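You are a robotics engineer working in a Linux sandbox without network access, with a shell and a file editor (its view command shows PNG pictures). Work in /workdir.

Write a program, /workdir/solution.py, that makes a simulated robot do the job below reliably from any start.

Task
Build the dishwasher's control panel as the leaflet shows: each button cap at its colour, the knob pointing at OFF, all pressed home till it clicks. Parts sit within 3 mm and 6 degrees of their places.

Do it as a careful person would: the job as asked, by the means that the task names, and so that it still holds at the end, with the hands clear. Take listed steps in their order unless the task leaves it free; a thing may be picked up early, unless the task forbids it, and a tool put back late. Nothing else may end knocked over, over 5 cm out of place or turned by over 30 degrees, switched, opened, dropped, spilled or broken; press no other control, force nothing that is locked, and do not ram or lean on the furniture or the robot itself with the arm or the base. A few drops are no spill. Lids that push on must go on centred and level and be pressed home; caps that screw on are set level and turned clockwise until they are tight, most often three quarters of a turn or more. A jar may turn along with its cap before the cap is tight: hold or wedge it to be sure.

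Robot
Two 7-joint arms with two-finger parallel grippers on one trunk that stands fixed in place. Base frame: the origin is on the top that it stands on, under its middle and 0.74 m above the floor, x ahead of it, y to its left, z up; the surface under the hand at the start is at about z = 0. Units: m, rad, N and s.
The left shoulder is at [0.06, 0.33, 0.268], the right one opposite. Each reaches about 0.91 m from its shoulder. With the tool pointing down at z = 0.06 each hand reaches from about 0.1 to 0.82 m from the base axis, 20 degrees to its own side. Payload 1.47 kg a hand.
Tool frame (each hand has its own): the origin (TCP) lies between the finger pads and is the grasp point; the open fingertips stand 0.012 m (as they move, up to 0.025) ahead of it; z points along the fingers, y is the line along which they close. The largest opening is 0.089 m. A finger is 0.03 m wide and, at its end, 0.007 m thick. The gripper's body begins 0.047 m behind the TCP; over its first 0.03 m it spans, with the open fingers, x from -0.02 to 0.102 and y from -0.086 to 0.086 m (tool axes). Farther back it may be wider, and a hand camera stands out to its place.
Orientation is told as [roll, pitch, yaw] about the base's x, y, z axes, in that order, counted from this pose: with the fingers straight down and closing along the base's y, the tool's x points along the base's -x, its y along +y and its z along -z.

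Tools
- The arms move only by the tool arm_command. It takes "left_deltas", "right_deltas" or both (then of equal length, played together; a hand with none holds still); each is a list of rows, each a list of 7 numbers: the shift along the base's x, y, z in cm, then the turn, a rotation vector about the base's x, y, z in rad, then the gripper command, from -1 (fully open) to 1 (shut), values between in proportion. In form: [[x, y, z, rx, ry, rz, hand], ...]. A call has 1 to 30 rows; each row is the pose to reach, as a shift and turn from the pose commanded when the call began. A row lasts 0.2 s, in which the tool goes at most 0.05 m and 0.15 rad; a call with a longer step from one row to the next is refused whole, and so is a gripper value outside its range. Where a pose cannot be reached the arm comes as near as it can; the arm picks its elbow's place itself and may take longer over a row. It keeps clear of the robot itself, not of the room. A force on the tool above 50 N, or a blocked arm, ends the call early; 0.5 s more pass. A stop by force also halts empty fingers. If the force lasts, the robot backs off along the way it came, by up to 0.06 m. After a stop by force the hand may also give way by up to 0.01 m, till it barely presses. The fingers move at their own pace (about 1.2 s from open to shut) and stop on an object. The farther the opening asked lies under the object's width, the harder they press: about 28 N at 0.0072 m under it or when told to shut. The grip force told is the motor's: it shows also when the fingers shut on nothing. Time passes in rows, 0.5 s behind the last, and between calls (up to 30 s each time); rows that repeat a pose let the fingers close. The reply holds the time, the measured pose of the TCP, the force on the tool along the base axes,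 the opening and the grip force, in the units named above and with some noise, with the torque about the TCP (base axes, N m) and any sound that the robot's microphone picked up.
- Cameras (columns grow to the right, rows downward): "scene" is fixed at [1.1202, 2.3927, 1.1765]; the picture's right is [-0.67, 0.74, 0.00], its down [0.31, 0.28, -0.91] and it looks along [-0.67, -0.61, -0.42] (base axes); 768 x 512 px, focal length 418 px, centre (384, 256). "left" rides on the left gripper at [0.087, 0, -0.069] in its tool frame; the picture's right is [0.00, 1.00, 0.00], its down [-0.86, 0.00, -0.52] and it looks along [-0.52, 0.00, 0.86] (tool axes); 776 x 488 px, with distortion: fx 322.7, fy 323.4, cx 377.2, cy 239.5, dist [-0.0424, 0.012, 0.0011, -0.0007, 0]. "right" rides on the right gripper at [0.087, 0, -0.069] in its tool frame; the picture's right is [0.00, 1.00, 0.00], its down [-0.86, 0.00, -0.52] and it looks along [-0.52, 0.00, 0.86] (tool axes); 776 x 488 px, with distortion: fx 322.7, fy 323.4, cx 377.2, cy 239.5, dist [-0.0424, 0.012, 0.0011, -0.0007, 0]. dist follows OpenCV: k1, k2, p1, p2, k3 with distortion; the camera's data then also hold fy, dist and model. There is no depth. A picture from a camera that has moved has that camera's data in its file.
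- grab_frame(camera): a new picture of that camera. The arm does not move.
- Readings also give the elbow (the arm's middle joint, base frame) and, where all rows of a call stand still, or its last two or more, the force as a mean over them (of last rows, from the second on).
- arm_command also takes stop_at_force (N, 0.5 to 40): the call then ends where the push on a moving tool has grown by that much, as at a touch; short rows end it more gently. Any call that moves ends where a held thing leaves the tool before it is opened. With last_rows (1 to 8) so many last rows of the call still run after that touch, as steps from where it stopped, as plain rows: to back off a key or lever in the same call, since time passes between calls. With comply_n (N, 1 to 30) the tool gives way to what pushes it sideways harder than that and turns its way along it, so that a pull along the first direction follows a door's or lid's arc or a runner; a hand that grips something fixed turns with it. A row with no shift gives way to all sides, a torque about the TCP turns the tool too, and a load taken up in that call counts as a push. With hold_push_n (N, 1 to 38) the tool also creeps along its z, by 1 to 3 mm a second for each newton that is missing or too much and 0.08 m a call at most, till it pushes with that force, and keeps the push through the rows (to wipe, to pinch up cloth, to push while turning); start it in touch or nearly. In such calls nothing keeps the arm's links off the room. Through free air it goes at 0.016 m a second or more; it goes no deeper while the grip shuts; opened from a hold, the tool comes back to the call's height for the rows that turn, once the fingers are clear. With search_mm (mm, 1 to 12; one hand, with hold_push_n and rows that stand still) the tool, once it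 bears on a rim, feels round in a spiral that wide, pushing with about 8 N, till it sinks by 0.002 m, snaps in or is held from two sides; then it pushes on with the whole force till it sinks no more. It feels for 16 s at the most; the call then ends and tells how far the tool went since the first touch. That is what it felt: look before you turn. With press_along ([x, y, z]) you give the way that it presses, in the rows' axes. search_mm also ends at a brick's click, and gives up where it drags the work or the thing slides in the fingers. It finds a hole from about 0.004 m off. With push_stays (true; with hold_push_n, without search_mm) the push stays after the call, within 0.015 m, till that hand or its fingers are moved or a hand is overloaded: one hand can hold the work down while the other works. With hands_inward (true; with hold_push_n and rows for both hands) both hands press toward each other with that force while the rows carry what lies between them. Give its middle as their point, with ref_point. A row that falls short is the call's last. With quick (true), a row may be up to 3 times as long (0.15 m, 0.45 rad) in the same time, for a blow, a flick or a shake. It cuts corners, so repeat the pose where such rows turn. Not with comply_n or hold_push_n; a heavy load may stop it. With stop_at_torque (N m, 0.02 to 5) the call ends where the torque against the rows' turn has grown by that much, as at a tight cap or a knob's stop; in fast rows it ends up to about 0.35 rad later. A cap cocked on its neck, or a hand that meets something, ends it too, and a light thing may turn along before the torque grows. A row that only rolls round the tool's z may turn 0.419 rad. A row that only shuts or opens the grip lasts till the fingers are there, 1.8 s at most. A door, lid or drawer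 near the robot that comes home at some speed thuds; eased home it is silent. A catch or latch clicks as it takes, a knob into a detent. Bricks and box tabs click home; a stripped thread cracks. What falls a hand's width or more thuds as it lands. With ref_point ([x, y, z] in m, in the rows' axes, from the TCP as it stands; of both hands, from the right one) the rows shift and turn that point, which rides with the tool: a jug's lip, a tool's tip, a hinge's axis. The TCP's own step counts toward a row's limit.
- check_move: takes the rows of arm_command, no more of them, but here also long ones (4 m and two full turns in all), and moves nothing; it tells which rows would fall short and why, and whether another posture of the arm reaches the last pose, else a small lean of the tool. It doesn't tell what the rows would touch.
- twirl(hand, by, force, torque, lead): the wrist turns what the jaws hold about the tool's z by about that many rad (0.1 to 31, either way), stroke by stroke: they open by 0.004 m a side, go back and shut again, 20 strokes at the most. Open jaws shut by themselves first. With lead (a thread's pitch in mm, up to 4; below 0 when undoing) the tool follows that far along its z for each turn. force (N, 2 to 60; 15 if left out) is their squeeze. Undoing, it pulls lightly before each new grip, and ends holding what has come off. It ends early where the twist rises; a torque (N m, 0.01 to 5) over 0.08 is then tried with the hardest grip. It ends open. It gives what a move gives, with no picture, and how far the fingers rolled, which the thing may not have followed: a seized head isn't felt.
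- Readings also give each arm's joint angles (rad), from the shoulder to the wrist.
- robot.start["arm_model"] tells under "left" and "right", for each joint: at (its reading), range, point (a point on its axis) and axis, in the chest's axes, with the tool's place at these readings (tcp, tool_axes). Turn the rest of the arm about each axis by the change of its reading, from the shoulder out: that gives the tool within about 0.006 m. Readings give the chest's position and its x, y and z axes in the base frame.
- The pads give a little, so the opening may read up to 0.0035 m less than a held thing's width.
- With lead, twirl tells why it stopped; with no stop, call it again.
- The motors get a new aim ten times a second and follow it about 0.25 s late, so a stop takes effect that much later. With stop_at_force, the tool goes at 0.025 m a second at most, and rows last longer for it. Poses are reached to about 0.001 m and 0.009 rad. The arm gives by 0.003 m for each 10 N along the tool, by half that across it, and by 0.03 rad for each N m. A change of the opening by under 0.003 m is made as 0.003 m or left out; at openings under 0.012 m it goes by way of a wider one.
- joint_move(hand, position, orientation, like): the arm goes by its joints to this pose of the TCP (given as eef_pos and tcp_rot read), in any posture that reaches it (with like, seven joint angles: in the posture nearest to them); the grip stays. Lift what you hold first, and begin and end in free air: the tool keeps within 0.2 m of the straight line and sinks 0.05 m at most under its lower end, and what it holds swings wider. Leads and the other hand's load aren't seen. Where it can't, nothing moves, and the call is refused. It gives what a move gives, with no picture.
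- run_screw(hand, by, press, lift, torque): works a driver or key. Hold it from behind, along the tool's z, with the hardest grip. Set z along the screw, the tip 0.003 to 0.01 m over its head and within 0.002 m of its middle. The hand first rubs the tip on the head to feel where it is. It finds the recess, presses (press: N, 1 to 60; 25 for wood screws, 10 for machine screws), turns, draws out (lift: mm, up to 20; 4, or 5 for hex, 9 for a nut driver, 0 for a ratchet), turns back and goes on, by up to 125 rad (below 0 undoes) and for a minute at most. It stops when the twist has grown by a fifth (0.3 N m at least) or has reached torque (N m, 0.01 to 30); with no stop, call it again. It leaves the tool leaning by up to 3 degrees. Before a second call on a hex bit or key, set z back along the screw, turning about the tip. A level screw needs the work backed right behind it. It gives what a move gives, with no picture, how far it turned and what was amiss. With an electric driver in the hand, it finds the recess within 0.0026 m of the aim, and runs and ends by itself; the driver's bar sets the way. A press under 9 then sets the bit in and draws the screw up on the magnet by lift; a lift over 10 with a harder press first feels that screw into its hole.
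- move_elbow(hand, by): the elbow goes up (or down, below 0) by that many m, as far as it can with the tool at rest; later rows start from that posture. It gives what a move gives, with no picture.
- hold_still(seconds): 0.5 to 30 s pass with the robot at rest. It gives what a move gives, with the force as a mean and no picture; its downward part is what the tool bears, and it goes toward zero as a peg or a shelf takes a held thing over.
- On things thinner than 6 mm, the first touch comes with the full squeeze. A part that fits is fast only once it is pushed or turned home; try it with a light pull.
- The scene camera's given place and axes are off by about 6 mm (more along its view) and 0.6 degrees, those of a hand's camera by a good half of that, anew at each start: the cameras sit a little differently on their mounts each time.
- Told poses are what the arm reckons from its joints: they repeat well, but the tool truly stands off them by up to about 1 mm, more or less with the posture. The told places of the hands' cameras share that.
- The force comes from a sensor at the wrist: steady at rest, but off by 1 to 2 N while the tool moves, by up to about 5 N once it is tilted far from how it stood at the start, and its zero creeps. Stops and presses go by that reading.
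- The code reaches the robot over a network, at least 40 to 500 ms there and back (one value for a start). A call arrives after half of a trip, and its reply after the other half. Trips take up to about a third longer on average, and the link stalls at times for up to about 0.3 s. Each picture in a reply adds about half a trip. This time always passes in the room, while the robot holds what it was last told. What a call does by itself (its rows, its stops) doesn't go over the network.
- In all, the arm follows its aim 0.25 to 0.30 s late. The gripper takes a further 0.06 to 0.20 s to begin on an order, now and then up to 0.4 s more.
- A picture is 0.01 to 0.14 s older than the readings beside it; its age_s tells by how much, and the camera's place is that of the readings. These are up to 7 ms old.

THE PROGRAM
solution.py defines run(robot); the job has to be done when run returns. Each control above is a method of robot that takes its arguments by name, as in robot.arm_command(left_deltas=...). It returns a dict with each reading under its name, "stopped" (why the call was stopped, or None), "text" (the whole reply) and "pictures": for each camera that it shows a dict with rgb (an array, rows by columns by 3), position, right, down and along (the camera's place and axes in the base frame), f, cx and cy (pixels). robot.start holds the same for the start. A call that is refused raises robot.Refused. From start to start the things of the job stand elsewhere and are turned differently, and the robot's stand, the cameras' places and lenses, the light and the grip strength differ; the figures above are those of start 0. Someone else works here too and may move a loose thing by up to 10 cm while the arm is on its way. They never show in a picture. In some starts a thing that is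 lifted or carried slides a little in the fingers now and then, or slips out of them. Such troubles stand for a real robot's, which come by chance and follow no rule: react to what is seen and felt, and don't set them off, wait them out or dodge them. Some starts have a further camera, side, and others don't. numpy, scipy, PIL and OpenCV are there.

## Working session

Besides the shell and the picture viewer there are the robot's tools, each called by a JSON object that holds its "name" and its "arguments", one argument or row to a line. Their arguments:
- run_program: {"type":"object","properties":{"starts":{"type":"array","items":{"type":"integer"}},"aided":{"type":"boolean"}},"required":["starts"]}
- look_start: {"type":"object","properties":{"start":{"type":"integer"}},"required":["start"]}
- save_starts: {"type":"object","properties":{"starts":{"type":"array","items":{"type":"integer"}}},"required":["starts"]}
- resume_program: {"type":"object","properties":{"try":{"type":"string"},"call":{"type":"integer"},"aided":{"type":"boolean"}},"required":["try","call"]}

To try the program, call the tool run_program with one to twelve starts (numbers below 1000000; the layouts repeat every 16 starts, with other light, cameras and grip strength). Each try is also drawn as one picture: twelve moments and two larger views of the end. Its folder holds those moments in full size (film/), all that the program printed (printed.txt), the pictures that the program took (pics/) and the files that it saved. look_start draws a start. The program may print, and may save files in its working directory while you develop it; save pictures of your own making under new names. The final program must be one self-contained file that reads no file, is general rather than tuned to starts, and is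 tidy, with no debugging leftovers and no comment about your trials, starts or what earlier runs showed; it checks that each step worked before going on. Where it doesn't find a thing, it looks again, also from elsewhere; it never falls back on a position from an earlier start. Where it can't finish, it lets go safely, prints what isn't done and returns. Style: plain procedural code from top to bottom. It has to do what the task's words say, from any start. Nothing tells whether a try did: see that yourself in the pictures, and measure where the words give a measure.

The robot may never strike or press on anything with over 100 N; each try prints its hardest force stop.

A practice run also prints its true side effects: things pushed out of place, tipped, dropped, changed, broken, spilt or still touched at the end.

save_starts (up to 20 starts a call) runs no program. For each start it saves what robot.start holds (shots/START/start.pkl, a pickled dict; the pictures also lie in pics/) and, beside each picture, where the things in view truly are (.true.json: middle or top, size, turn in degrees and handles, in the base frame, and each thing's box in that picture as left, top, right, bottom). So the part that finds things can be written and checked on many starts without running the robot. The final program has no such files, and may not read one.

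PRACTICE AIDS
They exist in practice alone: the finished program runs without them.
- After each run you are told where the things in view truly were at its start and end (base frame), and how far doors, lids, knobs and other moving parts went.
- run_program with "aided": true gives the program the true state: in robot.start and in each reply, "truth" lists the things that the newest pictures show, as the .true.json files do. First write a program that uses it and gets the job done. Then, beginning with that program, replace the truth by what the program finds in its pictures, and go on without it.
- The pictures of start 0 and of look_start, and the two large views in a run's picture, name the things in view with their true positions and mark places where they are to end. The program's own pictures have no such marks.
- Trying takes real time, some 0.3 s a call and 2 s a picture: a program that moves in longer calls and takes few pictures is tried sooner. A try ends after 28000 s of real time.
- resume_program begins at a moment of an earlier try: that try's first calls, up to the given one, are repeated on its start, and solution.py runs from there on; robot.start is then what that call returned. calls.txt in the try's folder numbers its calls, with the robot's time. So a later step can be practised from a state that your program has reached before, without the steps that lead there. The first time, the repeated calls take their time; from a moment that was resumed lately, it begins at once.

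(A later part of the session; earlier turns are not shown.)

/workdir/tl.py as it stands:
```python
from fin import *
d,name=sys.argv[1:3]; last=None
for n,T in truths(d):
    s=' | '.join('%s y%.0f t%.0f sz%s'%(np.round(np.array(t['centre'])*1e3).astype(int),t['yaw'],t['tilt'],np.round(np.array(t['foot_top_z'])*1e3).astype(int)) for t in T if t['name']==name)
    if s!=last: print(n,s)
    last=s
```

{"name": "run_program", "arguments": {
  "starts": [4,25,29,47,48,9,3,49,51,52,53,54],
  "aided": true
}}

```text
start 4: the program ran to its end; ended at 577 s after 442 calls; force stops 0; side effects: none; picture: runs/019_start4/film.png
truly, at the start (base frame, m): panel case middle [0.53, 0.185, 0.027], turned 180.0 degrees; circuit board middle [0.53, 0.305, 0.019], turned 180.0 degrees; light guide middle [0.815, 0.24, 0.023], turned 180.0 degrees; button stem middle [0.75, 0.16, 0.026], turned 180.0 degrees; button stem middle [0.795, 0.16, 0.026], turned 180.0 degrees; button stem middle [0.84, 0.16, 0.026], turned 180.0 degrees; dial shaft middle [0.305, 0.16, 0.027], turned 180.0 degrees; relay middle [0.76, 0.31, 0.018], turned 180.0 degrees; relay middle [0.81, 0.31, 0.018], turned 180.0 degrees; buzzer middle [0.76, 0.24, 0.017], turned 180.0 degrees; panel front middle [0.53, 0.055, 0.022], turned 180.0 degrees; red button cap middle [0.263, 0.31, 0.015], turned 180.0 degrees; yellow button cap middle [0.211, 0.31, 0.015], turned 180.0 degrees; green button cap middle [0.315, 0.31, 0.015], turned 180.0 degrees; programme knob middle [0.28, 0.235, 0.018], turned 180.0 degrees; control panel leaflet middle [0.616, -0.165, 0.133], turned 173.0 degrees
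truly, at the end (base frame, m): panel case middle [0.534, 0.187, 0.027], turned 180.0 degrees; circuit board middle [0.534, 0.187, 0.031], turned 180.0 degrees; light guide middle [0.519, 0.187, 0.037], turned 180.0 degrees; panel front middle [0.534, 0.187, 0.053], turned 180.0 degrees; red button cap middle [0.49, 0.187, 0.056], turned -180.0 degrees; yellow button cap middle [0.463, 0.187, 0.056], turned -180.0 degrees; green button cap middle [0.436, 0.187, 0.056], turned -180.0 degrees; programme knob middle [0.402, 0.188, 0.058], turned 179.0 degrees; control panel board middle [0.53, 0.18, 0.009], turned 180.0 degrees; control panel leaflet middle [0.616, -0.165, 0.133], turned 173.0 degrees
The control panel is built.

start 25: the program ran to its end; ended at 680 s after 482 calls; force stops 0; side effects: none; picture: runs/019_start25/film.png
truly, at the start (base frame, m): panel case middle [0.53, 0.185, 0.027], turned -180.0 degrees; circuit board middle [0.53, 0.305, 0.019], turned -180.0 degrees; light guide middle [0.815, 0.24, 0.023], turned -180.0 degrees; button stem middle [0.75, 0.16, 0.026], turned -180.0 degrees; button stem middle [0.795, 0.16, 0.026], turned -180.0 degrees; button stem middle [0.84, 0.16, 0.026], turned -180.0 degrees; dial shaft middle [0.305, 0.16, 0.027], turned -180.0 degrees; relay middle [0.76, 0.31, 0.018], turned -180.0 degrees; relay middle [0.81, 0.31, 0.018], turned -180.0 degrees; buzzer middle [0.76, 0.24, 0.017], turned -180.0 degrees; panel front middle [0.53, 0.055, 0.022], turned -180.0 degrees; green button cap middle [0.315, 0.31, 0.015], turned -180.0 degrees; programme knob middle [0.28, 0.235, 0.018], turned -180.0 degrees; control panel leaflet middle [0.576, -0.159, 0.133], turned -172.0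 degrees; control panel board middle [0.53, 0.18, 0.009], turned -180.0 degrees
truly, at the end (base frame, m): panel case middle [0.528, 0.19, 0.027], turned -179.0 degrees; circuit board middle [0.529, 0.189, 0.031], turned -179.0 degrees; light guide middle [0.514, 0.189, 0.037], turned -179.0 degrees; panel front middle [0.528, 0.19, 0.053], turned -179.0 degrees; red button cap middle [0.484, 0.189, 0.056], turned -179.0 degrees; yellow button cap middle [0.457, 0.189, 0.056], turned -179.0 degrees; green button cap middle [0.43, 0.189, 0.056], turned -179.0 degrees; programme knob middle [0.396, 0.188, 0.058], turned -178.0 degrees; control panel board middle [0.53, 0.18, 0.009], turned -180.0 degrees; control panel leaflet middle [0.576, -0.159, 0.133], turned -172.0 degrees
The control panel is built.

start 29: the program ran to its end; ended at 547 s after 399 calls; force stops 0; side effects: none; picture: runs/019_start29/film.png
truly, at the start (base frame, m): panel case middle [0.53, 0.185, 0.027], turned 180.0 degrees; circuit board middle [0.53, 0.305, 0.019], turned 180.0 degrees; light guide middle [0.815, 0.24, 0.023], turned 180.0 degrees; button stem middle [0.75, 0.16, 0.026], turned 180.0 degrees; button stem middle [0.795, 0.16, 0.026], turned 180.0 degrees; button stem middle [0.84, 0.16, 0.026], turned 180.0 degrees; dial shaft middle [0.305, 0.16, 0.027], turned 180.0 degrees; relay middle [0.76, 0.31, 0.018], turned 180.0 degrees; relay middle [0.81, 0.31, 0.018], turned 180.0 degrees; panel front middle [0.53, 0.055, 0.022], turned 180.0 degrees; red button cap middle [0.263, 0.31, 0.015], turned 180.0 degrees; yellow button cap middle [0.211, 0.31, 0.015], turned 180.0 degrees; green button cap middle [0.315, 0.31, 0.015], turned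 180.0 degrees; programme knob middle [0.28, 0.235, 0.018], turned 180.0 degrees; control panel leaflet middle [0.537, -0.15, 0.133], turned 180.0 degrees; control panel board middle [0.53, 0.18, 0.009], turned 180.0 degrees
truly, at the end (base frame, m): panel case middle [0.533, 0.186, 0.027], turned 180.0 degrees; circuit board middle [0.533, 0.186, 0.031], turned 180.0 degrees; light guide middle [0.519, 0.186, 0.037], turned 180.0 degrees; panel front middle [0.533, 0.186, 0.053], turned 180.0 degrees; red button cap middle [0.489, 0.187, 0.056], turned 180.0 degrees; yellow button cap middle [0.462, 0.187, 0.056], turned 180.0 degrees; green button cap middle [0.435, 0.187, 0.056], turned 180.0 degrees; programme knob middle [0.401, 0.187, 0.058], turned 180.0 degrees; control panel board middle [0.53, 0.18, 0.009], turned -180.0 degrees; control panel leaflet middle [0.537, -0.15, 0.133], turned 180.0 degrees
The control panel is built.

start 47: the program ran to its end; ended at 601 s after 457 calls; force stops 0; side effects: none; picture: runs/019_start47/film.png
truly, at the start (base frame, m): panel case middle [0.53, 0.185, 0.027], turned -180.0 degrees; circuit board middle [0.53, 0.305, 0.019], turned -180.0 degrees; light guide middle [0.815, 0.24, 0.023], turned -180.0 degrees; button stem middle [0.75, 0.16, 0.026], turned -180.0 degrees; button stem middle [0.795, 0.16, 0.026], turned -180.0 degrees; button stem middle [0.84, 0.16, 0.026], turned -180.0 degrees; relay middle [0.76, 0.31, 0.018], turned -180.0 degrees; relay middle [0.81, 0.31, 0.018], turned -180.0 degrees; buzzer middle [0.76, 0.24, 0.017], turned -180.0 degrees; panel front middle [0.53, 0.055, 0.022], turned -180.0 degrees; green button cap middle [0.315, 0.31, 0.015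], turned -180.0 degrees; programme knob middle [0.28, 0.235, 0.018], turned -180.0 degrees; control panel leaflet middle [0.601, -0.15, 0.133], turned -172.0 degrees; control panel board middle [0.53, 0.18, 0.009], turned -180.0 degrees
truly, at the end (base frame, m): panel case middle [0.534, 0.187, 0.027], turned 180.0 degrees; circuit board middle [0.534, 0.187, 0.031], turned 180.0 degrees; light guide middle [0.52, 0.187, 0.037], turned 180.0 degrees; panel front middle [0.534, 0.187, 0.053], turned 180.0 degrees; red button cap middle [0.49, 0.188, 0.056], turned 178.0 degrees; yellow button cap middle [0.463, 0.188, 0.056], turned -169.0 degrees; green button cap middle [0.436, 0.188, 0.056], turned -174.0 degrees; programme knob middle [0.402, 0.188, 0.058], turned -180.0 degrees; control panel board middle [0.53, 0.18, 0.009], turned -180.0 degrees; control panel leaflet middle [0.601, -0.15, 0.133], turned -172.0 degrees
The control panel is built.

start 48: the program ran to its end; ended at 634 s after 435 calls; force stops 0; side effects: none; picture: runs/019_start48/film.png
truly, at the start (base frame, m): panel case middle [0.53, 0.185, 0.027], turned 180.0 degrees; circuit board middle [0.53, 0.305, 0.019], turned 180.0 degrees; light guide middle [0.815, 0.24, 0.023], turned 180.0 degrees; button stem middle [0.75, 0.16, 0.026], turned 180.0 degrees; button stem middle [0.795, 0.16, 0.026], turned 180.0 degrees; button stem middle [0.84, 0.16, 0.026], turned 180.0 degrees; dial shaft middle [0.305, 0.16, 0.027], turned 180.0 degrees; relay middle [0.76, 0.31, 0.018], turned 180.0 degrees; relay middle [0.81, 0.31, 0.018], turned 180.0 degrees; buzzer middle [0.76, 0.24, 0.017], turned 180.0 degrees; panel front middle [0.53, 0.055, 0.022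], turned 180.0 degrees; red button cap middle [0.263, 0.31, 0.015], turned 180.0 degrees; yellow button cap middle [0.211, 0.31, 0.015], turned 180.0 degrees; green button cap middle [0.315, 0.31, 0.015], turned 180.0 degrees; programme knob middle [0.28, 0.235, 0.018], turned 180.0 degrees; control panel leaflet middle [0.557, -0.155, 0.133], turned -179.0 degrees
truly, at the end (base frame, m): panel case middle [0.534, 0.186, 0.027], turned 180.0 degrees; light guide middle [0.52, 0.186, 0.037], turned 179.0 degrees; panel front middle [0.534, 0.186, 0.053], turned 180.0 degrees; red button cap middle [0.49, 0.186, 0.056], turned 180.0 degrees; yellow button cap middle [0.463, 0.186, 0.056], turned 180.0 degrees; green button cap middle [0.436, 0.186, 0.056], turned 179.0 degrees; programme knob middle [0.402, 0.186, 0.058], turned 180.0 degrees; control panel board middle [0.53, 0.18, 0.009], turned -180.0 degrees; control panel leaflet middle [0.557, -0.155, 0.133], turned -179.0 degrees
The control panel is built.

start 9: the program ran to its end; ended at 604 s after 440 calls; force stops 0; side effects: none; picture: runs/019_start9/film.png
truly, at the start (base frame, m): panel case middle [0.53, 0.185, 0.027], turned 180.0 degrees; circuit board middle [0.53, 0.305, 0.019], turned 180.0 degrees; button stem middle [0.75, 0.16, 0.026], turned 180.0 degrees; button stem middle [0.795, 0.16, 0.026], turned 180.0 degrees; button stem middle [0.84, 0.16, 0.026], turned 180.0 degrees; dial shaft middle [0.305, 0.16, 0.027], turned 180.0 degrees; relay middle [0.76, 0.31, 0.018], turned 180.0 degrees; relay middle [0.81, 0.31, 0.018], turned 180.0 degrees; panel front middle [0.53, 0.055, 0.022], turned 180.0 degrees; green button cap middle [0.315, 0.31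, 0.015], turned 180.0 degrees; programme knob middle [0.28, 0.235, 0.018], turned 180.0 degrees; control panel leaflet middle [0.576, -0.159, 0.133], turned -172.0 degrees; control panel board middle [0.53, 0.18, 0.009], turned 180.0 degrees
truly, at the end (base frame, m): panel case middle [0.53, 0.185, 0.027], turned -180.0 degrees; circuit board middle [0.531, 0.185, 0.031], turned -180.0 degrees; light guide middle [0.517, 0.185, 0.037], turned -179.0 degrees; panel front middle [0.53, 0.185, 0.053], turned -180.0 degrees; red button cap middle [0.486, 0.185, 0.056], turned -179.0 degrees; yellow button cap middle [0.459, 0.185, 0.056], turned -180.0 degrees; green button cap middle [0.432, 0.185, 0.056], turned -180.0 degrees; programme knob middle [0.398, 0.185, 0.058], turned -180.0 degrees; control panel board middle [0.53, 0.18, 0.009], turned -180.0 degrees; control panel leaflet middle [0.576, -0.159, 0.133], turned -172.0 degrees
The control panel is built.

start 3: the program ran to its end; ended at 615 s after 450 calls; force stops 0; side effects: none; picture: runs/019_start3/film.png
truly, at the start (base frame, m): panel case middle [0.53, 0.185, 0.027], turned 180.0 degrees; circuit board middle [0.53, 0.305, 0.019], turned 180.0 degrees; button stem middle [0.75, 0.16, 0.026], turned 180.0 degrees; button stem middle [0.795, 0.16, 0.026], turned 180.0 degrees; button stem middle [0.84, 0.16, 0.026], turned 180.0 degrees; dial shaft middle [0.305, 0.16, 0.027], turned 180.0 degrees; relay middle [0.76, 0.31, 0.018], turned 180.0 degrees; relay middle [0.81, 0.31, 0.018], turned 180.0 degrees; panel front middle [0.53, 0.055, 0.022], turned 180.0 degrees; green button cap middle [0.315, 0.31, 0.015], turned 180.0 degrees; programme knob middle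 [0.28, 0.235, 0.018], turned 180.0 degrees; control panel leaflet middle [0.558, -0.168, 0.133], turned -175.0 degrees; control panel board middle [0.53, 0.18, 0.009], turned 180.0 degrees
truly, at the end (base frame, m): panel case middle [0.536, 0.184, 0.027], turned -180.0 degrees; circuit board middle [0.536, 0.184, 0.031], turned -180.0 degrees; light guide middle [0.522, 0.184, 0.037], turned 180.0 degrees; panel front middle [0.536, 0.184, 0.053], turned 180.0 degrees; red button cap middle [0.492, 0.184, 0.056], turned -179.0 degrees; yellow button cap middle [0.465, 0.184, 0.056], turned 164.0 degrees; green button cap middle [0.438, 0.184, 0.056], turned 180.0 degrees; programme knob middle [0.404, 0.184, 0.058], turned -179.0 degrees; control panel board middle [0.53, 0.18, 0.009], turned 180.0 degrees; control panel leaflet middle [0.558, -0.168, 0.133], turned -175.0 degrees
The control panel is built.

start 49: the program ran to its end; ended at 673 s after 416 calls; force stops 0; side effects: none; picture: runs/019_start49/film.png
truly, at the start (base frame, m): panel case middle [0.53, 0.185, 0.027], turned 180.0 degrees; circuit board middle [0.53, 0.305, 0.019], turned 180.0 degrees; light guide middle [0.815, 0.24, 0.023], turned 180.0 degrees; button stem middle [0.75, 0.16, 0.026], turned 180.0 degrees; button stem middle [0.795, 0.16, 0.026], turned 180.0 degrees; button stem middle [0.84, 0.16, 0.026], turned 180.0 degrees; dial shaft middle [0.305, 0.16, 0.027], turned 180.0 degrees; relay middle [0.76, 0.31, 0.018], turned 180.0 degrees; relay middle [0.81, 0.31, 0.018], turned 180.0 degrees; buzzer middle [0.76, 0.24, 0.017], turned 180.0 degrees; panel front middle [0.53, 0.055, 0.022], turned 180.0 degrees; red button cap middle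 [0.263, 0.31, 0.015], turned 180.0 degrees; yellow button cap middle [0.211, 0.31, 0.015], turned 180.0 degrees; green button cap middle [0.315, 0.31, 0.015], turned 180.0 degrees; programme knob middle [0.28, 0.235, 0.018], turned 180.0 degrees; control panel leaflet middle [0.462, -0.145, 0.133], turned -176.0 degrees
truly, at the end (base frame, m): panel case middle [0.533, 0.183, 0.027], turned -180.0 degrees; circuit board middle [0.533, 0.183, 0.031], turned 180.0 degrees; light guide middle [0.519, 0.183, 0.037], turned 179.0 degrees; panel front middle [0.533, 0.183, 0.053], turned -180.0 degrees; red button cap middle [0.489, 0.183, 0.056], turned -180.0 degrees; yellow button cap middle [0.462, 0.183, 0.056], turned 180.0 degrees; green button cap middle [0.435, 0.183, 0.056], turned -179.0 degrees; programme knob middle [0.401, 0.183, 0.058], turned -178.0 degrees; control panel board middle [0.53, 0.18, 0.009], turned -180.0 degrees; control panel leaflet middle [0.462, -0.145, 0.133], turned -176.0 degrees
The control panel is built.

start 51: the program ran to its end; ended at 700 s after 483 calls; force stops 0; side effects: none; picture: runs/019_start51/film.png
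truly, at the start (base frame, m): panel case middle [0.53, 0.185, 0.027], turned 180.0 degrees; circuit board middle [0.53, 0.305, 0.019], turned 180.0 degrees; light guide middle [0.815, 0.24, 0.023], turned 180.0 degrees; button stem middle [0.75, 0.16, 0.026], turned 180.0 degrees; button stem middle [0.795, 0.16, 0.026], turned 180.0 degrees; button stem middle [0.84, 0.16, 0.026], turned 180.0 degrees; dial shaft middle [0.305, 0.16, 0.027], turned 180.0 degrees; relay middle [0.76, 0.31, 0.018], turned 180.0 degrees; relay middle [0.81, 0.31, 0.018], turned 180.0 degrees; buzzer middle [0.76, 0.24, 0.017], turned 180.0 degrees; panel front middle [0.53, 0.055, 0.022], turned 180.0 degrees; red button cap middle [0.263, 0.31, 0.015], turned 180.0 degrees; green button cap middle [0.315, 0.31, 0.015], turned 180.0 degrees; programme knob middle [0.28, 0.235, 0.018], turned 180.0 degrees; control panel leaflet middle [0.558, -0.168, 0.133], turned -175.0 degrees; control panel board middle [0.53, 0.18, 0.009], turned 180.0 degrees
truly, at the end (base frame, m): panel case middle [0.531, 0.185, 0.027], turned 180.0 degrees; circuit board middle [0.531, 0.185, 0.031], turned 180.0 degrees; light guide middle [0.517, 0.185, 0.037], turned 180.0 degrees; panel front middle [0.531, 0.185, 0.053], turned 180.0 degrees; red button cap middle [0.487, 0.185, 0.056], turned 179.0 degrees; yellow button cap middle [0.46, 0.186, 0.056], turned 179.0 degrees; green button cap middle [0.433, 0.186, 0.056], turned 179.0 degrees; programme knob middle [0.399, 0.186, 0.058], turned -180.0 degrees; control panel board middle [0.53, 0.18, 0.009], turned -180.0 degrees; control panel leaflet middle [0.558, -0.168, 0.133], turned -175.0 degrees
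The control panel is built.

start 52: the program ran to its end; ended at 601 s after 419 calls; force stops 0; side effects: none; picture: runs/019_start52/film.png
truly, at the start (base frame, m): panel case middle [0.53, 0.185, 0.027], turned -180.0 degrees; circuit board middle [0.53, 0.305, 0.019], turned -180.0 degrees; light guide middle [0.815, 0.24, 0.023], turned -180.0 degrees; button stem middle [0.75, 0.16, 0.026], turned -180.0 degrees; button stem middle [0.795, 0.16, 0.026], turned -180.0 degrees; button stem middle [0.84, 0.16, 0.026], turned -180.0 degrees; dial shaft middle [0.305, 0.16, 0.027], turned -180.0 degrees; relay middle [0.76, 0.31, 0.018], turned -180.0 degrees; relay middle [0.81, 0.31, 0.018], turned -180.0 degrees; buzzer middle [0.76, 0.24, 0.017], turned -180.0 degrees; panel front middle [0.53, 0.055, 0.022], turned -180.0 degrees; red button cap middle [0.263, 0.31, 0.015], turned -180.0 degrees; yellow button cap middle [0.211, 0.31, 0.015], turned -180.0 degrees; green button cap middle [0.315, 0.31, 0.015], turned -180.0 degrees; programme knob middle [0.28, 0.235, 0.018], turned -180.0 degrees; control panel leaflet middle [0.616, -0.165, 0.133], turned 173.0 degrees
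truly, at the end (base frame, m): panel case middle [0.532, 0.186, 0.027], turned -180.0 degrees; light guide middle [0.518, 0.186, 0.037], turned -180.0 degrees; panel front middle [0.532, 0.186, 0.053], turned -180.0 degrees; red button cap middle [0.488, 0.186, 0.056], turned -170.0 degrees; yellow button cap middle [0.461, 0.186, 0.056], turned -179.0 degrees; green button cap middle [0.434, 0.186, 0.056], turned -180.0 degrees; programme knob middle [0.4, 0.185, 0.058], turned -179.0 degrees; control panel board middle [0.53, 0.18, 0.009], turned -180.0 degrees; control panel leaflet middle [0.616, -0.165, 0.133], turned 173.0 degrees
The control panel is built.

start 53: the program ran to its end; ended at 601 s after 410 calls; force stops 0; side effects: none; picture: runs/019_start53/film.png
truly, at the start (base frame, m): panel case middle [0.53, 0.185, 0.027], turned 180.0 degrees; circuit board middle [0.53, 0.305, 0.019], turned 180.0 degrees; light guide middle [0.815, 0.24, 0.023], turned 180.0 degrees; button stem middle [0.75, 0.16, 0.026], turned 180.0 degrees; button stem middle [0.795, 0.16, 0.026], turned 180.0 degrees; button stem middle [0.84, 0.16, 0.026], turned 180.0 degrees; dial shaft middle [0.305, 0.16, 0.027], turned 180.0 degrees; relay middle [0.76, 0.31, 0.018], turned 180.0 degrees; relay middle [0.81, 0.31, 0.018], turned 180.0 degrees; buzzer middle [0.76, 0.24, 0.017], turned 180.0 degrees; panel front middle [0.53, 0.055, 0.022], turned 180.0 degrees; red button cap middle [0.263, 0.31, 0.015], turned 180.0 degrees; yellow button cap middle [0.211, 0.31, 0.015], turned 180.0 degrees; green button cap middle [0.315, 0.31, 0.015], turned 180.0 degrees; programme knob middle [0.28, 0.235, 0.018], turned 180.0 degrees; control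 panel leaflet middle [0.572, -0.149, 0.133], turned 177.0 degrees
truly, at the end (base frame, m): panel case middle [0.534, 0.185, 0.027], turned -180.0 degrees; light guide middle [0.519, 0.184, 0.037], turned 180.0 degrees; panel front middle [0.534, 0.185, 0.053], turned 180.0 degrees; red button cap middle [0.49, 0.185, 0.056], turned -161.0 degrees; yellow button cap middle [0.463, 0.185, 0.056], turned -180.0 degrees; green button cap middle [0.436, 0.185, 0.056], turned 179.0 degrees; programme knob middle [0.402, 0.185, 0.058], turned -179.0 degrees; control panel board middle [0.53, 0.18, 0.009], turned -180.0 degrees; control panel leaflet middle [0.572, -0.149, 0.133], turned 177.0 degrees
The control panel is built.

start 54: the program ran to its end; ended at 548 s after 409 calls; force stops 0; side effects: none; picture: runs/019_start54/film.png
truly, at the start (base frame, m): panel case middle [0.53, 0.185, 0.027], turned -180.0 degrees; circuit board middle [0.53, 0.305, 0.019], turned -180.0 degrees; light guide middle [0.815, 0.24, 0.023], turned -180.0 degrees; button stem middle [0.75, 0.16, 0.026], turned -180.0 degrees; button stem middle [0.795, 0.16, 0.026], turned -180.0 degrees; button stem middle [0.84, 0.16, 0.026], turned -180.0 degrees; dial shaft middle [0.305, 0.16, 0.027], turned -180.0 degrees; relay middle [0.76, 0.31, 0.018], turned -180.0 degrees; relay middle [0.81, 0.31, 0.018], turned -180.0 degrees; buzzer middle [0.76, 0.24, 0.017], turned -180.0 degrees; panel front middle [0.53, 0.055, 0.022], turned -180.0 degrees; red button cap middle [0.263, 0.31, 0.015], turned -180.0 degrees; yellow button cap middle [0.211, 0.31, 0.015], turned -180.0 degrees; green button cap middle [0.315, 0.31, 0.015], turned -180.0 degrees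; programme knob middle [0.28, 0.235, 0.018], turned -180.0 degrees; control panel leaflet middle [0.651, -0.155, 0.133], turned 173.0 degrees
truly, at the end (base frame, m): panel case middle [0.534, 0.184, 0.027], turned -180.0 degrees; light guide middle [0.52, 0.184, 0.037], turned 179.0 degrees; panel front middle [0.534, 0.184, 0.053], turned -180.0 degrees; red button cap middle [0.49, 0.184, 0.056], turned -180.0 degrees; yellow button cap middle [0.463, 0.184, 0.056], turned 171.0 degrees; green button cap middle [0.436, 0.184, 0.056], turned 180.0 degrees; programme knob middle [0.402, 0.184, 0.058], turned -179.0 degrees; control panel board middle [0.53, 0.18, 0.009], turned -180.0 degrees; control panel leaflet middle [0.651, -0.155, 0.133], turned 173.0 degrees
The control panel is built.
```

```bash
cd /workdir && cp main.py solution.py; python3 summ.py runs/019* | cut -c1-135; python3 fin.py runs/019*
```

```text
019_start25 #482 t680 The control panel is built.
     circuit board, 0: L84 7N #39 t67 arm 8 7 (548.4 183.7 56.7) F [0.5, 0.6, 
     circuit board, 0: L91 7N #45 t76 arm 6 7 (548.2 183.3 53.2) F [0.1, 0.1, 
     relay, 119: L131 7N #68 t108 arm 5 7 (645.4 185.1 60.0) F [0.2, 0.3,
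     relay, 119: L141 7N #76 t118 arm 5 7 (644.8 185.5 59.7) F [0.0, -0.1
     relay, 119: L150 7N #83 t128 arm 5 7 (646.2 185.3 59.8) F [0.4, 0.2,
     relay, 119: L158 7N #89 t136 arm 5 7 (643.7 185.5 59.7) F [0.3, 0.0,
     relay, 119: L170 7N #99 t148 arm 5 7 (641.8 188.4 60.0) F [0.4, 0.1,
     relay, 119: L181 7N #108 t160 arm 5 7 (641.2 187.9 59.8) F [0.5, 0.2
     relay, 119: L191 put_aside  = [P(597.9 321.0 9.0 y-0.0 p0.0), True]
     relay, 86: L278 7N #169 t246 arm 4 7 (604.4 188.7 58.5) F [-0.1, 0.
     stem, -71: L447 7N #270 t392 arm 6 7 (445.3 184.5 66.7) F [0.1, 0.6
     knob, -132: L761 hold change [0.0, 0.0, 0.0, 1.7, 0.0, -0.1]
019_start29 #399 t547 The control panel is built.
019_start3 #450 t615 The control panel is built.
     circuit board, 0: #25 t47 arm 3  (547.9 305.1 65.4) F [-0.5, 0.1, 0.1] o0.0  stopped in row 1 (left hand): the held thing left the
     circuit board, 0: L67 put_aside  = [P(529.8 305.1 9.4 y0.0 p0.0), False]
     circuit board, 0: L75 find_askew  = P(530.6 305.8 8.8 y0.1 p0.0 r-0.0)
     front, 0: #297 t408 arm 5  (552.1 55.7 66.0) F [-0.1, -0.1, -1.0] o0.0  stopped in row 5 (left hand): the held thing left the tool
     front, 0: L504 put_aside  = [P(529.5 55.7 9.4 y0.0 p0.0), False]
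     front, 0: L512 find_askew  = P(529.7 56.0 9.4 y0.1 p-0.0 r0.1)
     red cap, -44: L580 7N #344 t478 arm 6 7 (493.9 185.2 84.3) F [-0.4, 0.
019_start4 #442 t576 The control panel is built.
     circuit board, 0: #27 t49 arm 5  (548.3 305.5 59.1) F [-0.1, 0.2, -0.4] o0.0  stopped in row 5 (left hand): the held thing left th
     circuit board, 0: L69 put_aside  = [P(530.0 305.5 9.2 y0.1 p0.0), False]
     circuit board, 0: L77 find_askew  = P(529.5 305.7 9.1 y0.1 p-0.0 r0.0)
     relay, 86: L195 7N #107 t157 arm 4 7 (608.6 186.5 60.0) F [0.5, 0.0
     front, 0: L521 7N #311 t409 arm 5 7 (553.8 186.6 77.6) F [0.4, -0.
019_start47 #457 t601 The control panel is built.
     circuit board, 0: L79 hold change [0.8, 0.0, 3.4, 0.0, 2.1, 0.0]
     circuit board, 0: L86 7N #41 t65 arm 4 7 (549.6 185.0 54.9) F [0.1, 0.2, 
     front, 0: L496 7N #295 t382 arm 4 7 (553.0 186.1 77.3) F [-1.3, 0.
     green cap, -98: #374 t486 arm 8  (322.8 311.4 111.7) F [-0.1, -0.6, 0.0] o0.0  stopped in row 1 (left hand): the held thing left t
     green cap, -98: L624 put_aside  = [P(323.4 311.4 9.0 y0.0 p0.0), False]
     green cap, -98: L641 find_small  = [green cap, P(318.7 310.4 9.0 y0.0 p0.0)]
     green cap, -98: L656 grip  = None
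     green cap, -98: L674 find_small  = [green cap, P(225.2 279.9 9.0 y-47.6 p0.0)]
019_start48 #435 t634 The control panel is built.
     buzzer, 54: L273 7N #160 t244 arm 4 7 (580.6 184.7 57.4) F [-0.1, -0
     yellow cap, -71: L602 7N #367 t534 arm 5 7 (470.6 185.9 80.1) F [-0.7, 0.
019_start49 #416 t673 The control panel is built.
     circuit board, 0: L82 7N #37 t74 arm 9 7 (550.4 184.6 50.1) F [-0.2, -0.2
     knob, -132: L667 hold change [0.0, 0.0, 0.0, 1.7, 0.0, 0.0]
019_start51 #483 t700 The control panel is built.
     red cap, -44: L527 close_in  = None
     red cap, -44: L545 find_small  = [red cap, P(203.7 364.9 9.7 y-22.5 p0.0)]
     knob, -132: L707 hold change [0.0, 0.0, 0.0, 2.7, 0.0, 0.1]
     knob, -132: L746 put_aside  = [P(599.8 320.4 9.7 y-0.4 p0.0), True]
019_start52 #419 t600 The control panel is built.
     red cap, -44: L510 close_in  = None
     red cap, -44: L529 find_small  = [red cap, P(207.3 261.6 9.3 y0.0 p0.0)]
019_start53 #410 t601 The control panel is built.
019_start54 #409 t548 The control panel is built.
019_start9 #440 t604 The control panel is built.
     front, 0: #289 t394 arm 4  (552.0 54.8 66.8) F [0.2, 0.4, 0.0] o0.0  stopped in row 4 (left hand): the held thing left the tool;
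     front, 0: L487 put_aside  = [P(529.7 54.8 10.2 y0.0 p0.0), False]
     front, 0: L495 find_askew  = P(529.1 54.5 10.5 y0.5 p-0.1 r0.1)
start25 relay119:(1,-2,0 y-1 t0) relay86:(0,-2,0 y0 t0) stem-44:(1,-1,0 y-1 t0) stem-71:(1,-1,0 y3 t0) stem-98:(-0,-0,0 y28 t0) 14
start29 stem-71:(-1,0,0 y-25 t0) 14
_start3 stem-98:(-0,0,0 y-3 t0) cap-71:(-0,0,0 y-16 t0) 14
_start4  14
start47 stem-98:(-0,0,0 y3 t0) cap-71:(-0,1,0 y11 t0) 14
start48 stem-71:(-0,0,0 y-3 t0) stem-98:(-0,0,0 y13 t0) 14
start49 stem-44:(1,0,0 y-3 t0) stem-98:(-0,0,0 y-9 t0) 14
start51 stem-44:(-0,0,0 y4 t0) 14
start52 stem-44:(-0,-1,0 y-14 t0) cap-44:(-0,0,0 y10 t0) 14
start53 relay119:(-1,-0,0 y0 t0) relay86:(-2,-0,0 y1 t0) buzze54:(-1,-0,0 y0 t0) stem-71:(-1,0,0 y-3 t0) cap-44:(-0,0,0 y19 t0) 14
start54 stem-44:(-0,0,0 y4 t0) stem-71:(-1,-1,0 y4 t0) stem-98:(-0,0,0 y-4 t0) cap-71:(-0,0,0 y-9 t0) 14
_start9  14
```

```bash
cd /workdir && sed -n 60,135p runs/019_start25/log.txt | cut -c1-185; python3 tl.py runs/019_start25 "circuit board" | head -14;  python3 tl.py runs/019_start25 "panel case" | head -14
```

```text
      #21 t44 arm 1  (546.8 305.5 73.8) F [0.1, 0.0, 0.0] o42.0  
      #22 t45 arm 1  (547.7 304.8 73.7) F [0.1, -0.2, 0.1] o42.0  
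      #23 t46 arm 1  (547.0 305.8 74.5) F [0.3, 0.0, -0.1] o42.0  
      #24 t47 arm 1  (547.8 305.2 73.6) F [0.0, 0.0, -0.3] o42.0  
      #25 t48 arm 1  (547.4 305.2 74.3) F [0.0, 0.1, 0.0] o42.0  
      #26 t50 arm 8 5 (547.4 305.4 39.1) F [0.1, 0.2, 0.2] o42.0  
      #27 t52 arm 1  (547.5 305.5 39.4) F [0.0, 0.3, 0.0] o26.0  
      #28 t54 arm 5  (547.2 305.1 59.0) F [0.1, 0.1, -1.1] o26.0  
      #29 t55 arm 3  (547.0 305.8 112.3) F [0.2, 0.0, -1.3] o26.0  
    < grip  = [(-18.2 0.0 30.4), R[ -0.   0. 180.]] 
  < pick_up  = [(-18.2 0.0 30.4), R[ -0.   0. 180.]] 
  > lower_into_place [, circuit board, 0, [(-18.2 0.0 30.4), R[ -0.   0. 180.]]]
    #30 t56 arm 1  (547.1 305.9 111.8) F [0.3, 0.1, -1.2] o26.0  
      #31 PIC v9 False
    < check_hold [v9, circuit board, [(-18.2 0.0 30.4), R[ -0.   0. 180.]]] = [(-18.2 -0.0 30.4), R[ -0.   -0.  179.8]] 
    < track_work [v9] = True P(529.9 183.7 9.0 y0.5 p0.0)
    #32 t58 arm 4  (548.0 184.1 112.2) F [0.0, 0.4, -1.1] o26.0  
    #33 t59 arm 3  (548.3 184.3 75.1) F [0.2, 0.2, -1.1] o26.0  
      #34 PIC v10 False
    < check_hold [v10, circuit board, [(-18.2 -0.0 30.4), R[ -0.   -0.  179.8]]] = [(-18.2 -0.0 30.4), R[ -0.   -0.  179.8]] 
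    #35 t61 arm 1  (548.3 184.4 75.3) F [-0.2, 0.3, -0.9] o26.0  
    #36 t62 arm 1  (547.5 183.5 76.0) F [-0.2, 0.1, -1.1] o26.0  
    #37 t62 arm 1  (548.1 183.4 74.9) F [-0.1, 0.1, -1.1] o26.0  
    #38 t65 arm 15 3 (548.3 183.8 61.2) F [0.1, 0.2, -0.7] o26.0  stopped in row 10 (left hand): the force on the tool changed
    #39 t67 arm 8 7 (548.4 183.7 56.7) F [0.5, 0.6, 0.9] o26.0  stopped in row 5 (left hand): the force on the tool changed 
    #40 t68 arm 3  (548.1 183.8 75.2) F [0.1, 0.4, -1.2] o26.0  
    #41 t69 arm 1  (548.2 183.7 75.1) F [0.1, 0.5, -1.3] o26.0  
      #42 PIC v11 False
    < check_hold [v11, circuit board, [(-18.2 -0.0 30.4), R[ -0.   -0.  179.8]]] = [(-18.2 -0.0 30.4), R[ -0.   -0.  179.5]] 
    #43 t71 arm 1  (548.2 183.7 75.1) F [0.1, 0.5, -1.3] o26.0  
    #44 t74 arm 15 3 (548.7 184.0 55.9) F [0.0, 0.8, 0.5] o26.0  stopped in row 12 (left hand): the force on the tool changed
    #45 t76 arm 6 7 (548.2 183.3 53.2) F [0.1, 0.1, -1.2] o26.0  stopped in row 5 (left hand): the force on the tool changed 
  < lower_into_place  = [True, [(-18.2 -0.0 30.4), R[ -0.   -0.  179.5]]] 
  #46 t77 arm 1  (548.3 183.5 53.1) F [0.0, 0.1, 0.0] o34.4  
  #47 t78 arm 5  (547.8 183.8 92.7) F [0.1, 0.1, -0.2] o34.4  
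  > press_home [, circuit board, 0]
    #48 t79 arm 1  (547.9 184.2 112.0) F [0.0, 0.7, 0.1] o34.4  
    #49 t81 arm 1  (547.9 184.4 111.8) F [0.4, 0.2, -0.1] o0.0  
    #50 t82 arm 3  (547.6 184.1 77.6) F [0.2, 0.2, 0.2] o0.0  
    #51 t85 arm 9 3 (547.7 184.3 65.1) F [0.0, 0.4, 0.9] o0.0  stopped in row 9 (left hand): the force on the tool changed 
    #52 t86 arm 3  (547.5 184.3 84.8) F [0.2, 0.1, -0.1] o0.0  
  < press_home  = True 
< fit_part  = True 
> fit_part [, relay, 119.400]
  > pick_up [, relay, relay, P(759.4 310.7 9.0 y-0.4 p0.0)]
    > close_in [, relay, P(759.4 310.7 9.0 y-0.4 p0.0), 0, False]
      #53 t87 arm 2  (547.7 184.2 112.6) F [-0.3, 0.2, -0.1] o0.0  
      #54 t89 arm 7  (755.9 311.0 113.4) F [0.1, 0.0, 0.2] o35.9  
      #55 t90 arm 2  (756.0 311.1 77.0) F [0.4, 0.0, 0.1] o35.9  
        #56 PIC v12 False
      < measure [v12, relay, P(759.4 310.7 9.0 y-0.4 p0.0)] = [P(759.6 310.6 9.0 y-0.2 p0.0), 0.884] 
    < close_in  = [P(759.6 310.6 9.0 y-0.2 p0.0), [-0.004, 0.149, 0]] 
    > grip [, relay, P(759.6 310.6 9.0 y-0.2 p0.0), [-0.004, 0.149, 0]]
      #57 t92 arm 1  (755.9 311.0 77.0) F [0.4, 0.0, 0.1] o35.9  
      #58 t94 arm 7 5 (756.4 310.5 42.0) F [0.1, 0.3, 0.1] o35.9  
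      #59 t95 arm 1  (756.5 310.4 41.9) F [0.1, 0.3, 0.2] o19.9  
      #60 t97 arm 4  (755.6 311.0 62.0) F [0.3, 0.3, -0.1] o19.9  
      #61 t98 arm 3  (755.8 310.2 113.4) F [-0.1, 0.2, 0.0] o19.9  
    < grip  = [(-1.8 -0.0 33.0), R[  0.   -8.5 180. ]] 
  < pick_up  = [(-1.8 -0.0 33.0), R[  0.   -8.5 180. ]] 
  > lower_into_place [, relay, 119.400, [(-1.8 -0.0 33.0), R[  0.   -8.5 180. ]]]
    #62 t100 arm 5  (646.0 184.0 113.7) F [-0.2, 0.0, 0.1] o19.9  
      #63 PIC v13 False
    < check_hold [v13, relay, [(-1.8 -0.0 33.0), R[  0.   -8.5 180. ]]] = [(-1.8 -0.0 33.0), R[  0.   -8.5 180. ]] 
    < track_work [v13] = True P(528.6 183.6 9.0 y0.6 p0.0)
    #64 t102 arm 3  (644.3 184.7 81.1) F [0.1, 0.3, 0.2] o19.9  
      #65 PIC v14 False
    < check_hold [v14, relay, [(-1.8 -0.0 33.0), R[  0.   -8.5 180. ]]] = [(-1.8 -0.0 33.0), R[  0.   -8.5 180. ]] 
    < track_work [v14] = True P(528.5 183.7 9.0 y0.6 p0.0)
    #66 t103 arm 1  (644.6 184.8 81.1) F [0.2, 0.3, 0.1] o19.9  
    #67 t106 arm 15 3 (645.0 184.8 60.0) F [0.4, 0.2, 0.8] o19.9  stopped in row 13 (left hand): the force on the tool changed
    #68 t108 arm 5 7 (645.4 185.1 60.0) F [0.2, 0.3, 0.9] o19.9  stopped in row 4 (left hand): the force on the tool changed 
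    #69 t109 arm 3  (644.6 185.0 80.4) F [0.4, 0.0, 0.0] o19.9  
    #70 t110 arm 1  (644.6 185.1 80.2) F [0.3, 0.0, 0.0] o19.9  
      #71 PIC v15 False
    < check_hold [v15, relay, [(-1.8 -0.0 33.0), R[  0.   -8.5 180. ]]] = [(-1.8 -0.0 33.0), R[  0.   -8.5 180. ]] 
v1 [530 305  19] y-180 t0 sz[ 9 29]
v9 [529 306  91] y-180 t0 sz[ 81 102]
v10 [530 184  55] y-180 t0 sz[45 65]
v11 [530 184  56] y-180 t2 sz[40 71]
v12 [531 184  31] y-180 t0 sz[21 41]
v15 [530 185  31] y-180 t0 sz[21 41]
v16 [529 185  31] y-180 t0 sz[21 41]
v17 [531 185  31] y-180 t0 sz[21 41]
v18 [528 185  31] y-179 t0 sz[21 41]
v19 [526 186  31] y-179 t0 sz[21 41]
v25 [525 186  31] y-179 t0 sz[21 41]
v28 [524 187  31] y-179 t0 sz[21 41]
v40 [524 186  31] y-179 t0 sz[21 41]
v43 [524 187  31] y-179 t0 sz[21 41]
v1 [530 185  27] y-180 t0 sz[ 9 45]
v11 [530 185  27] y180 t0 sz[ 9 45]
v12 [530 184  27] y-180 t0 sz[ 9 45]
v16 [529 184  27] y-180 t0 sz[ 9 45]
v17 [530 184  27] y-180 t0 sz[ 9 45]
v18 [528 185  27] y-180 t0 sz[ 9 45]
v19 [526 186  27] y-179 t0 sz[ 9 45]
v25 [525 186  27] y-179 t0 sz[ 9 45]
v34 [524 187  27] y-179 t0 sz[ 9 45]
v54 [525 188  27] y-179 t0 sz[ 9 45]
v57 [527 188  27] y-179 t0 sz[ 9 45]
v60 [528 189  27] y-179 t0 sz[ 9 45]
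v63 [528 190  27] y-179 t0 sz[ 9 45]
```

View /workdir/runs/019_start25/film.png

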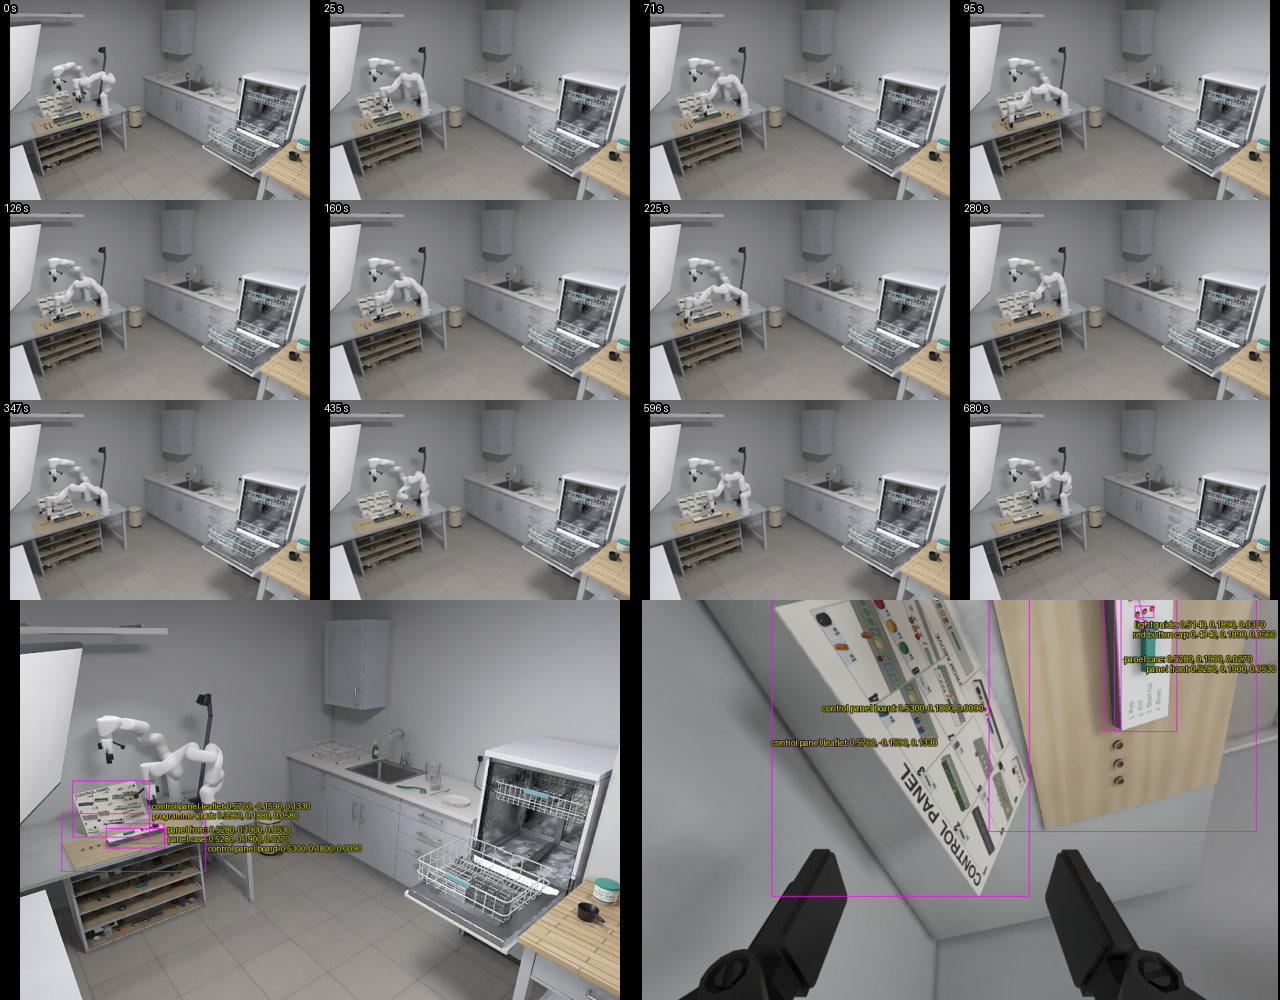

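```bash
cd /workdir && sed -n 700,800p runs/019_start51/log.txt | grep -v ' arm [0-9]*  ' | cut -c1-170
```

```text
  > lower_into_place [, knob, -132, [(0.7 0.0 29.3), R[   0.1    2.4 -180. ]]]
      #424 PIC v54 False
    < check_hold [v54, knob, [(0.7 0.0 29.3), R[   0.1    2.4 -180. ]]] = [(0.7 -0.0 29.3), R[  -0.2    2.4 -179.9]] 
    < track_work [v54] = True P(531.3 184.6 9.7 y-0.8 p0.0)
      #426 PIC v55 False
    < check_hold [v55, knob, [(0.7 -0.0 29.3), R[  -0.2    2.4 -179.9]]] = [(0.7 -0.0 29.3), R[   2.5    2.4 -179.8]] 
    < track_work [v55] = True P(531.2 185.0 9.7 y-0.6 p0.0)
    #432 t627 arm 15 3 (400.0 185.6 80.2) F [-0.1, 0.7, 1.2] o35.7  stopped in row 15 (left hand): the force on the tool changed
  < lower_into_place  = [True, [(0.7 -0.0 29.3), R[   2.5    2.4 -179.8]]] 
  > look_in_place [, knob, -132]
      #437 PIC v56 False
    < track_work [v56] = True P(531.4 184.6 9.7 y-0.8 p0.0)
    < measure [v56, knob, P(399.4 186.5 51.2 y-0.8 p0.0)] = [P(399.4 185.9 51.2 y8.4 p0.0), 0.569] 
  < look_in_place  = P(399.4 185.9 51.2 y8.4 p0.0) 
  > pick_up [, knob, knob, P(399.4 185.9 51.2 y8.4 p0.0)]
    > close_in [, knob, P(399.4 185.9 51.2 y8.4 p0.0), 0, False]
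        #440 PIC v57 False
      < measure [v57, knob, P(399.4 185.9 51.2 y8.4 p0.0)] = [P(399.1 185.6 51.2 y8.1 p0.0), 0.545] 
    < close_in  = [P(399.1 185.6 51.2 y8.1 p0.0), [0.147, 0.000, -0.010]] 
    > grip [, knob, P(399.1 185.6 51.2 y8.1 p0.0), [0.147, 0.000, -0.010]]
      #443 t640 arm 8 5 (388.9 184.4 79.6) F [0.0, 0.4, 0.3] o45.6  
    < grip  = [(10.2 0.0 28.8), R[  0.4   0.  180. ]] 
    > put_aside [, knob, knob, [(10.2 0.0 28.8), R[  0.4   0.  180. ]]]
      #448 t650 arm 4 5 (589.6 320.3 53.3) F [0.0, 0.2, 0.1] o36.0  
      #449 t653 arm 13 3 (589.6 320.4 38.4) F [0.2, 0.4, 0.4] o36.0  stopped in row 10 (left hand): the force on the tool changed
    < put_aside  = [P(599.8 320.4 9.7 y-0.4 p0.0), True] 
    > close_in [, knob, P(599.8 320.4 9.7 y-0.4 p0.0), 0, False]
        #455 PIC v58 False
      < measure [v58, knob, P(599.8 320.4 9.7 y-0.4 p0.0)] = [P(600.0 320.7 9.7 y0.9 p0.0), 0.553] 
    < close_in  = [P(600.0 320.7 9.7 y0.9 p0.0), [-0.006, 0.000, 0]] 
    > grip [, knob, P(600.0 320.7 9.7 y0.9 p0.0), [-0.006, 0.000, 0]]
      #461 t668 arm 7 5 (600.2 320.7 38.6) F [0.3, 0.6, 0.2] o52.1  
    < grip  = [(-0.1 0.0 28.9), R[ -1.3   0.  180. ]] 
  < pick_up  = [(-0.1 0.0 28.9), R[ -1.3   0.  180. ]] 
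  > lower_into_place [, knob, -132, [(-0.1 0.0 28.9), R[ -1.3   0.  180. ]]]
      #466 PIC v59 False
    < check_hold [v59, knob, [(-0.1 0.0 28.9), R[ -1.3   0.  180. ]]] = [(-0.1 -0.0 28.9), R[   0.1   -0.  -179.9]] 
    < track_work [v59] = True P(531.3 184.8 9.7 y-0.5 p0.0)
      #468 PIC v60 False
    < check_hold [v60, knob, [(-0.1 -0.0 28.9), R[   0.1   -0.  -179.9]]] = [(-0.1 -0.0 28.9), R[   0.3   -0.  -179.8]] 
    < track_work [v60] = True P(531.3 184.8 9.7 y-0.6 p0.0)
    #470 t682 arm 15 3 (399.3 186.2 80.3) F [0.1, 0.3, 0.7] o36.0  stopped in row 14 (left hand): the force on the tool changed
  < lower_into_place  = [True, [(-0.1 -0.0 28.9), R[   0.3   -0.  -179.8]]] 
  > look_in_place [, knob, -132]
      #475 PIC v61 False
    < track_work [v61] = True P(531.1 184.3 9.7 y-0.8 p0.0)
    < measure [v61, knob, P(399.1 186.2 51.2 y-0.8 p0.0)] = [P(399.1 186.0 51.2 y-0.4 p0.0), 0.618] 
  < look_in_place  = P(399.1 186.0 51.2 y-0.4 p0.0) 
  > press_home [, knob, -132]
    #480 t694 arm 9 3 (399.7 185.5 92.4) F [0.0, 0.3, 0.5] o0.0  stopped in row 9 (left hand): the force on the tool changed 
    #481 t697 arm 19 22 (397.6 186.1 91.0) F [-1.3, 1.4, 2.8] o0.0 snap stopped in row 9 (left hand): the force on the tool changed 
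  < press_home  = True 
< fit_part  = True 
```

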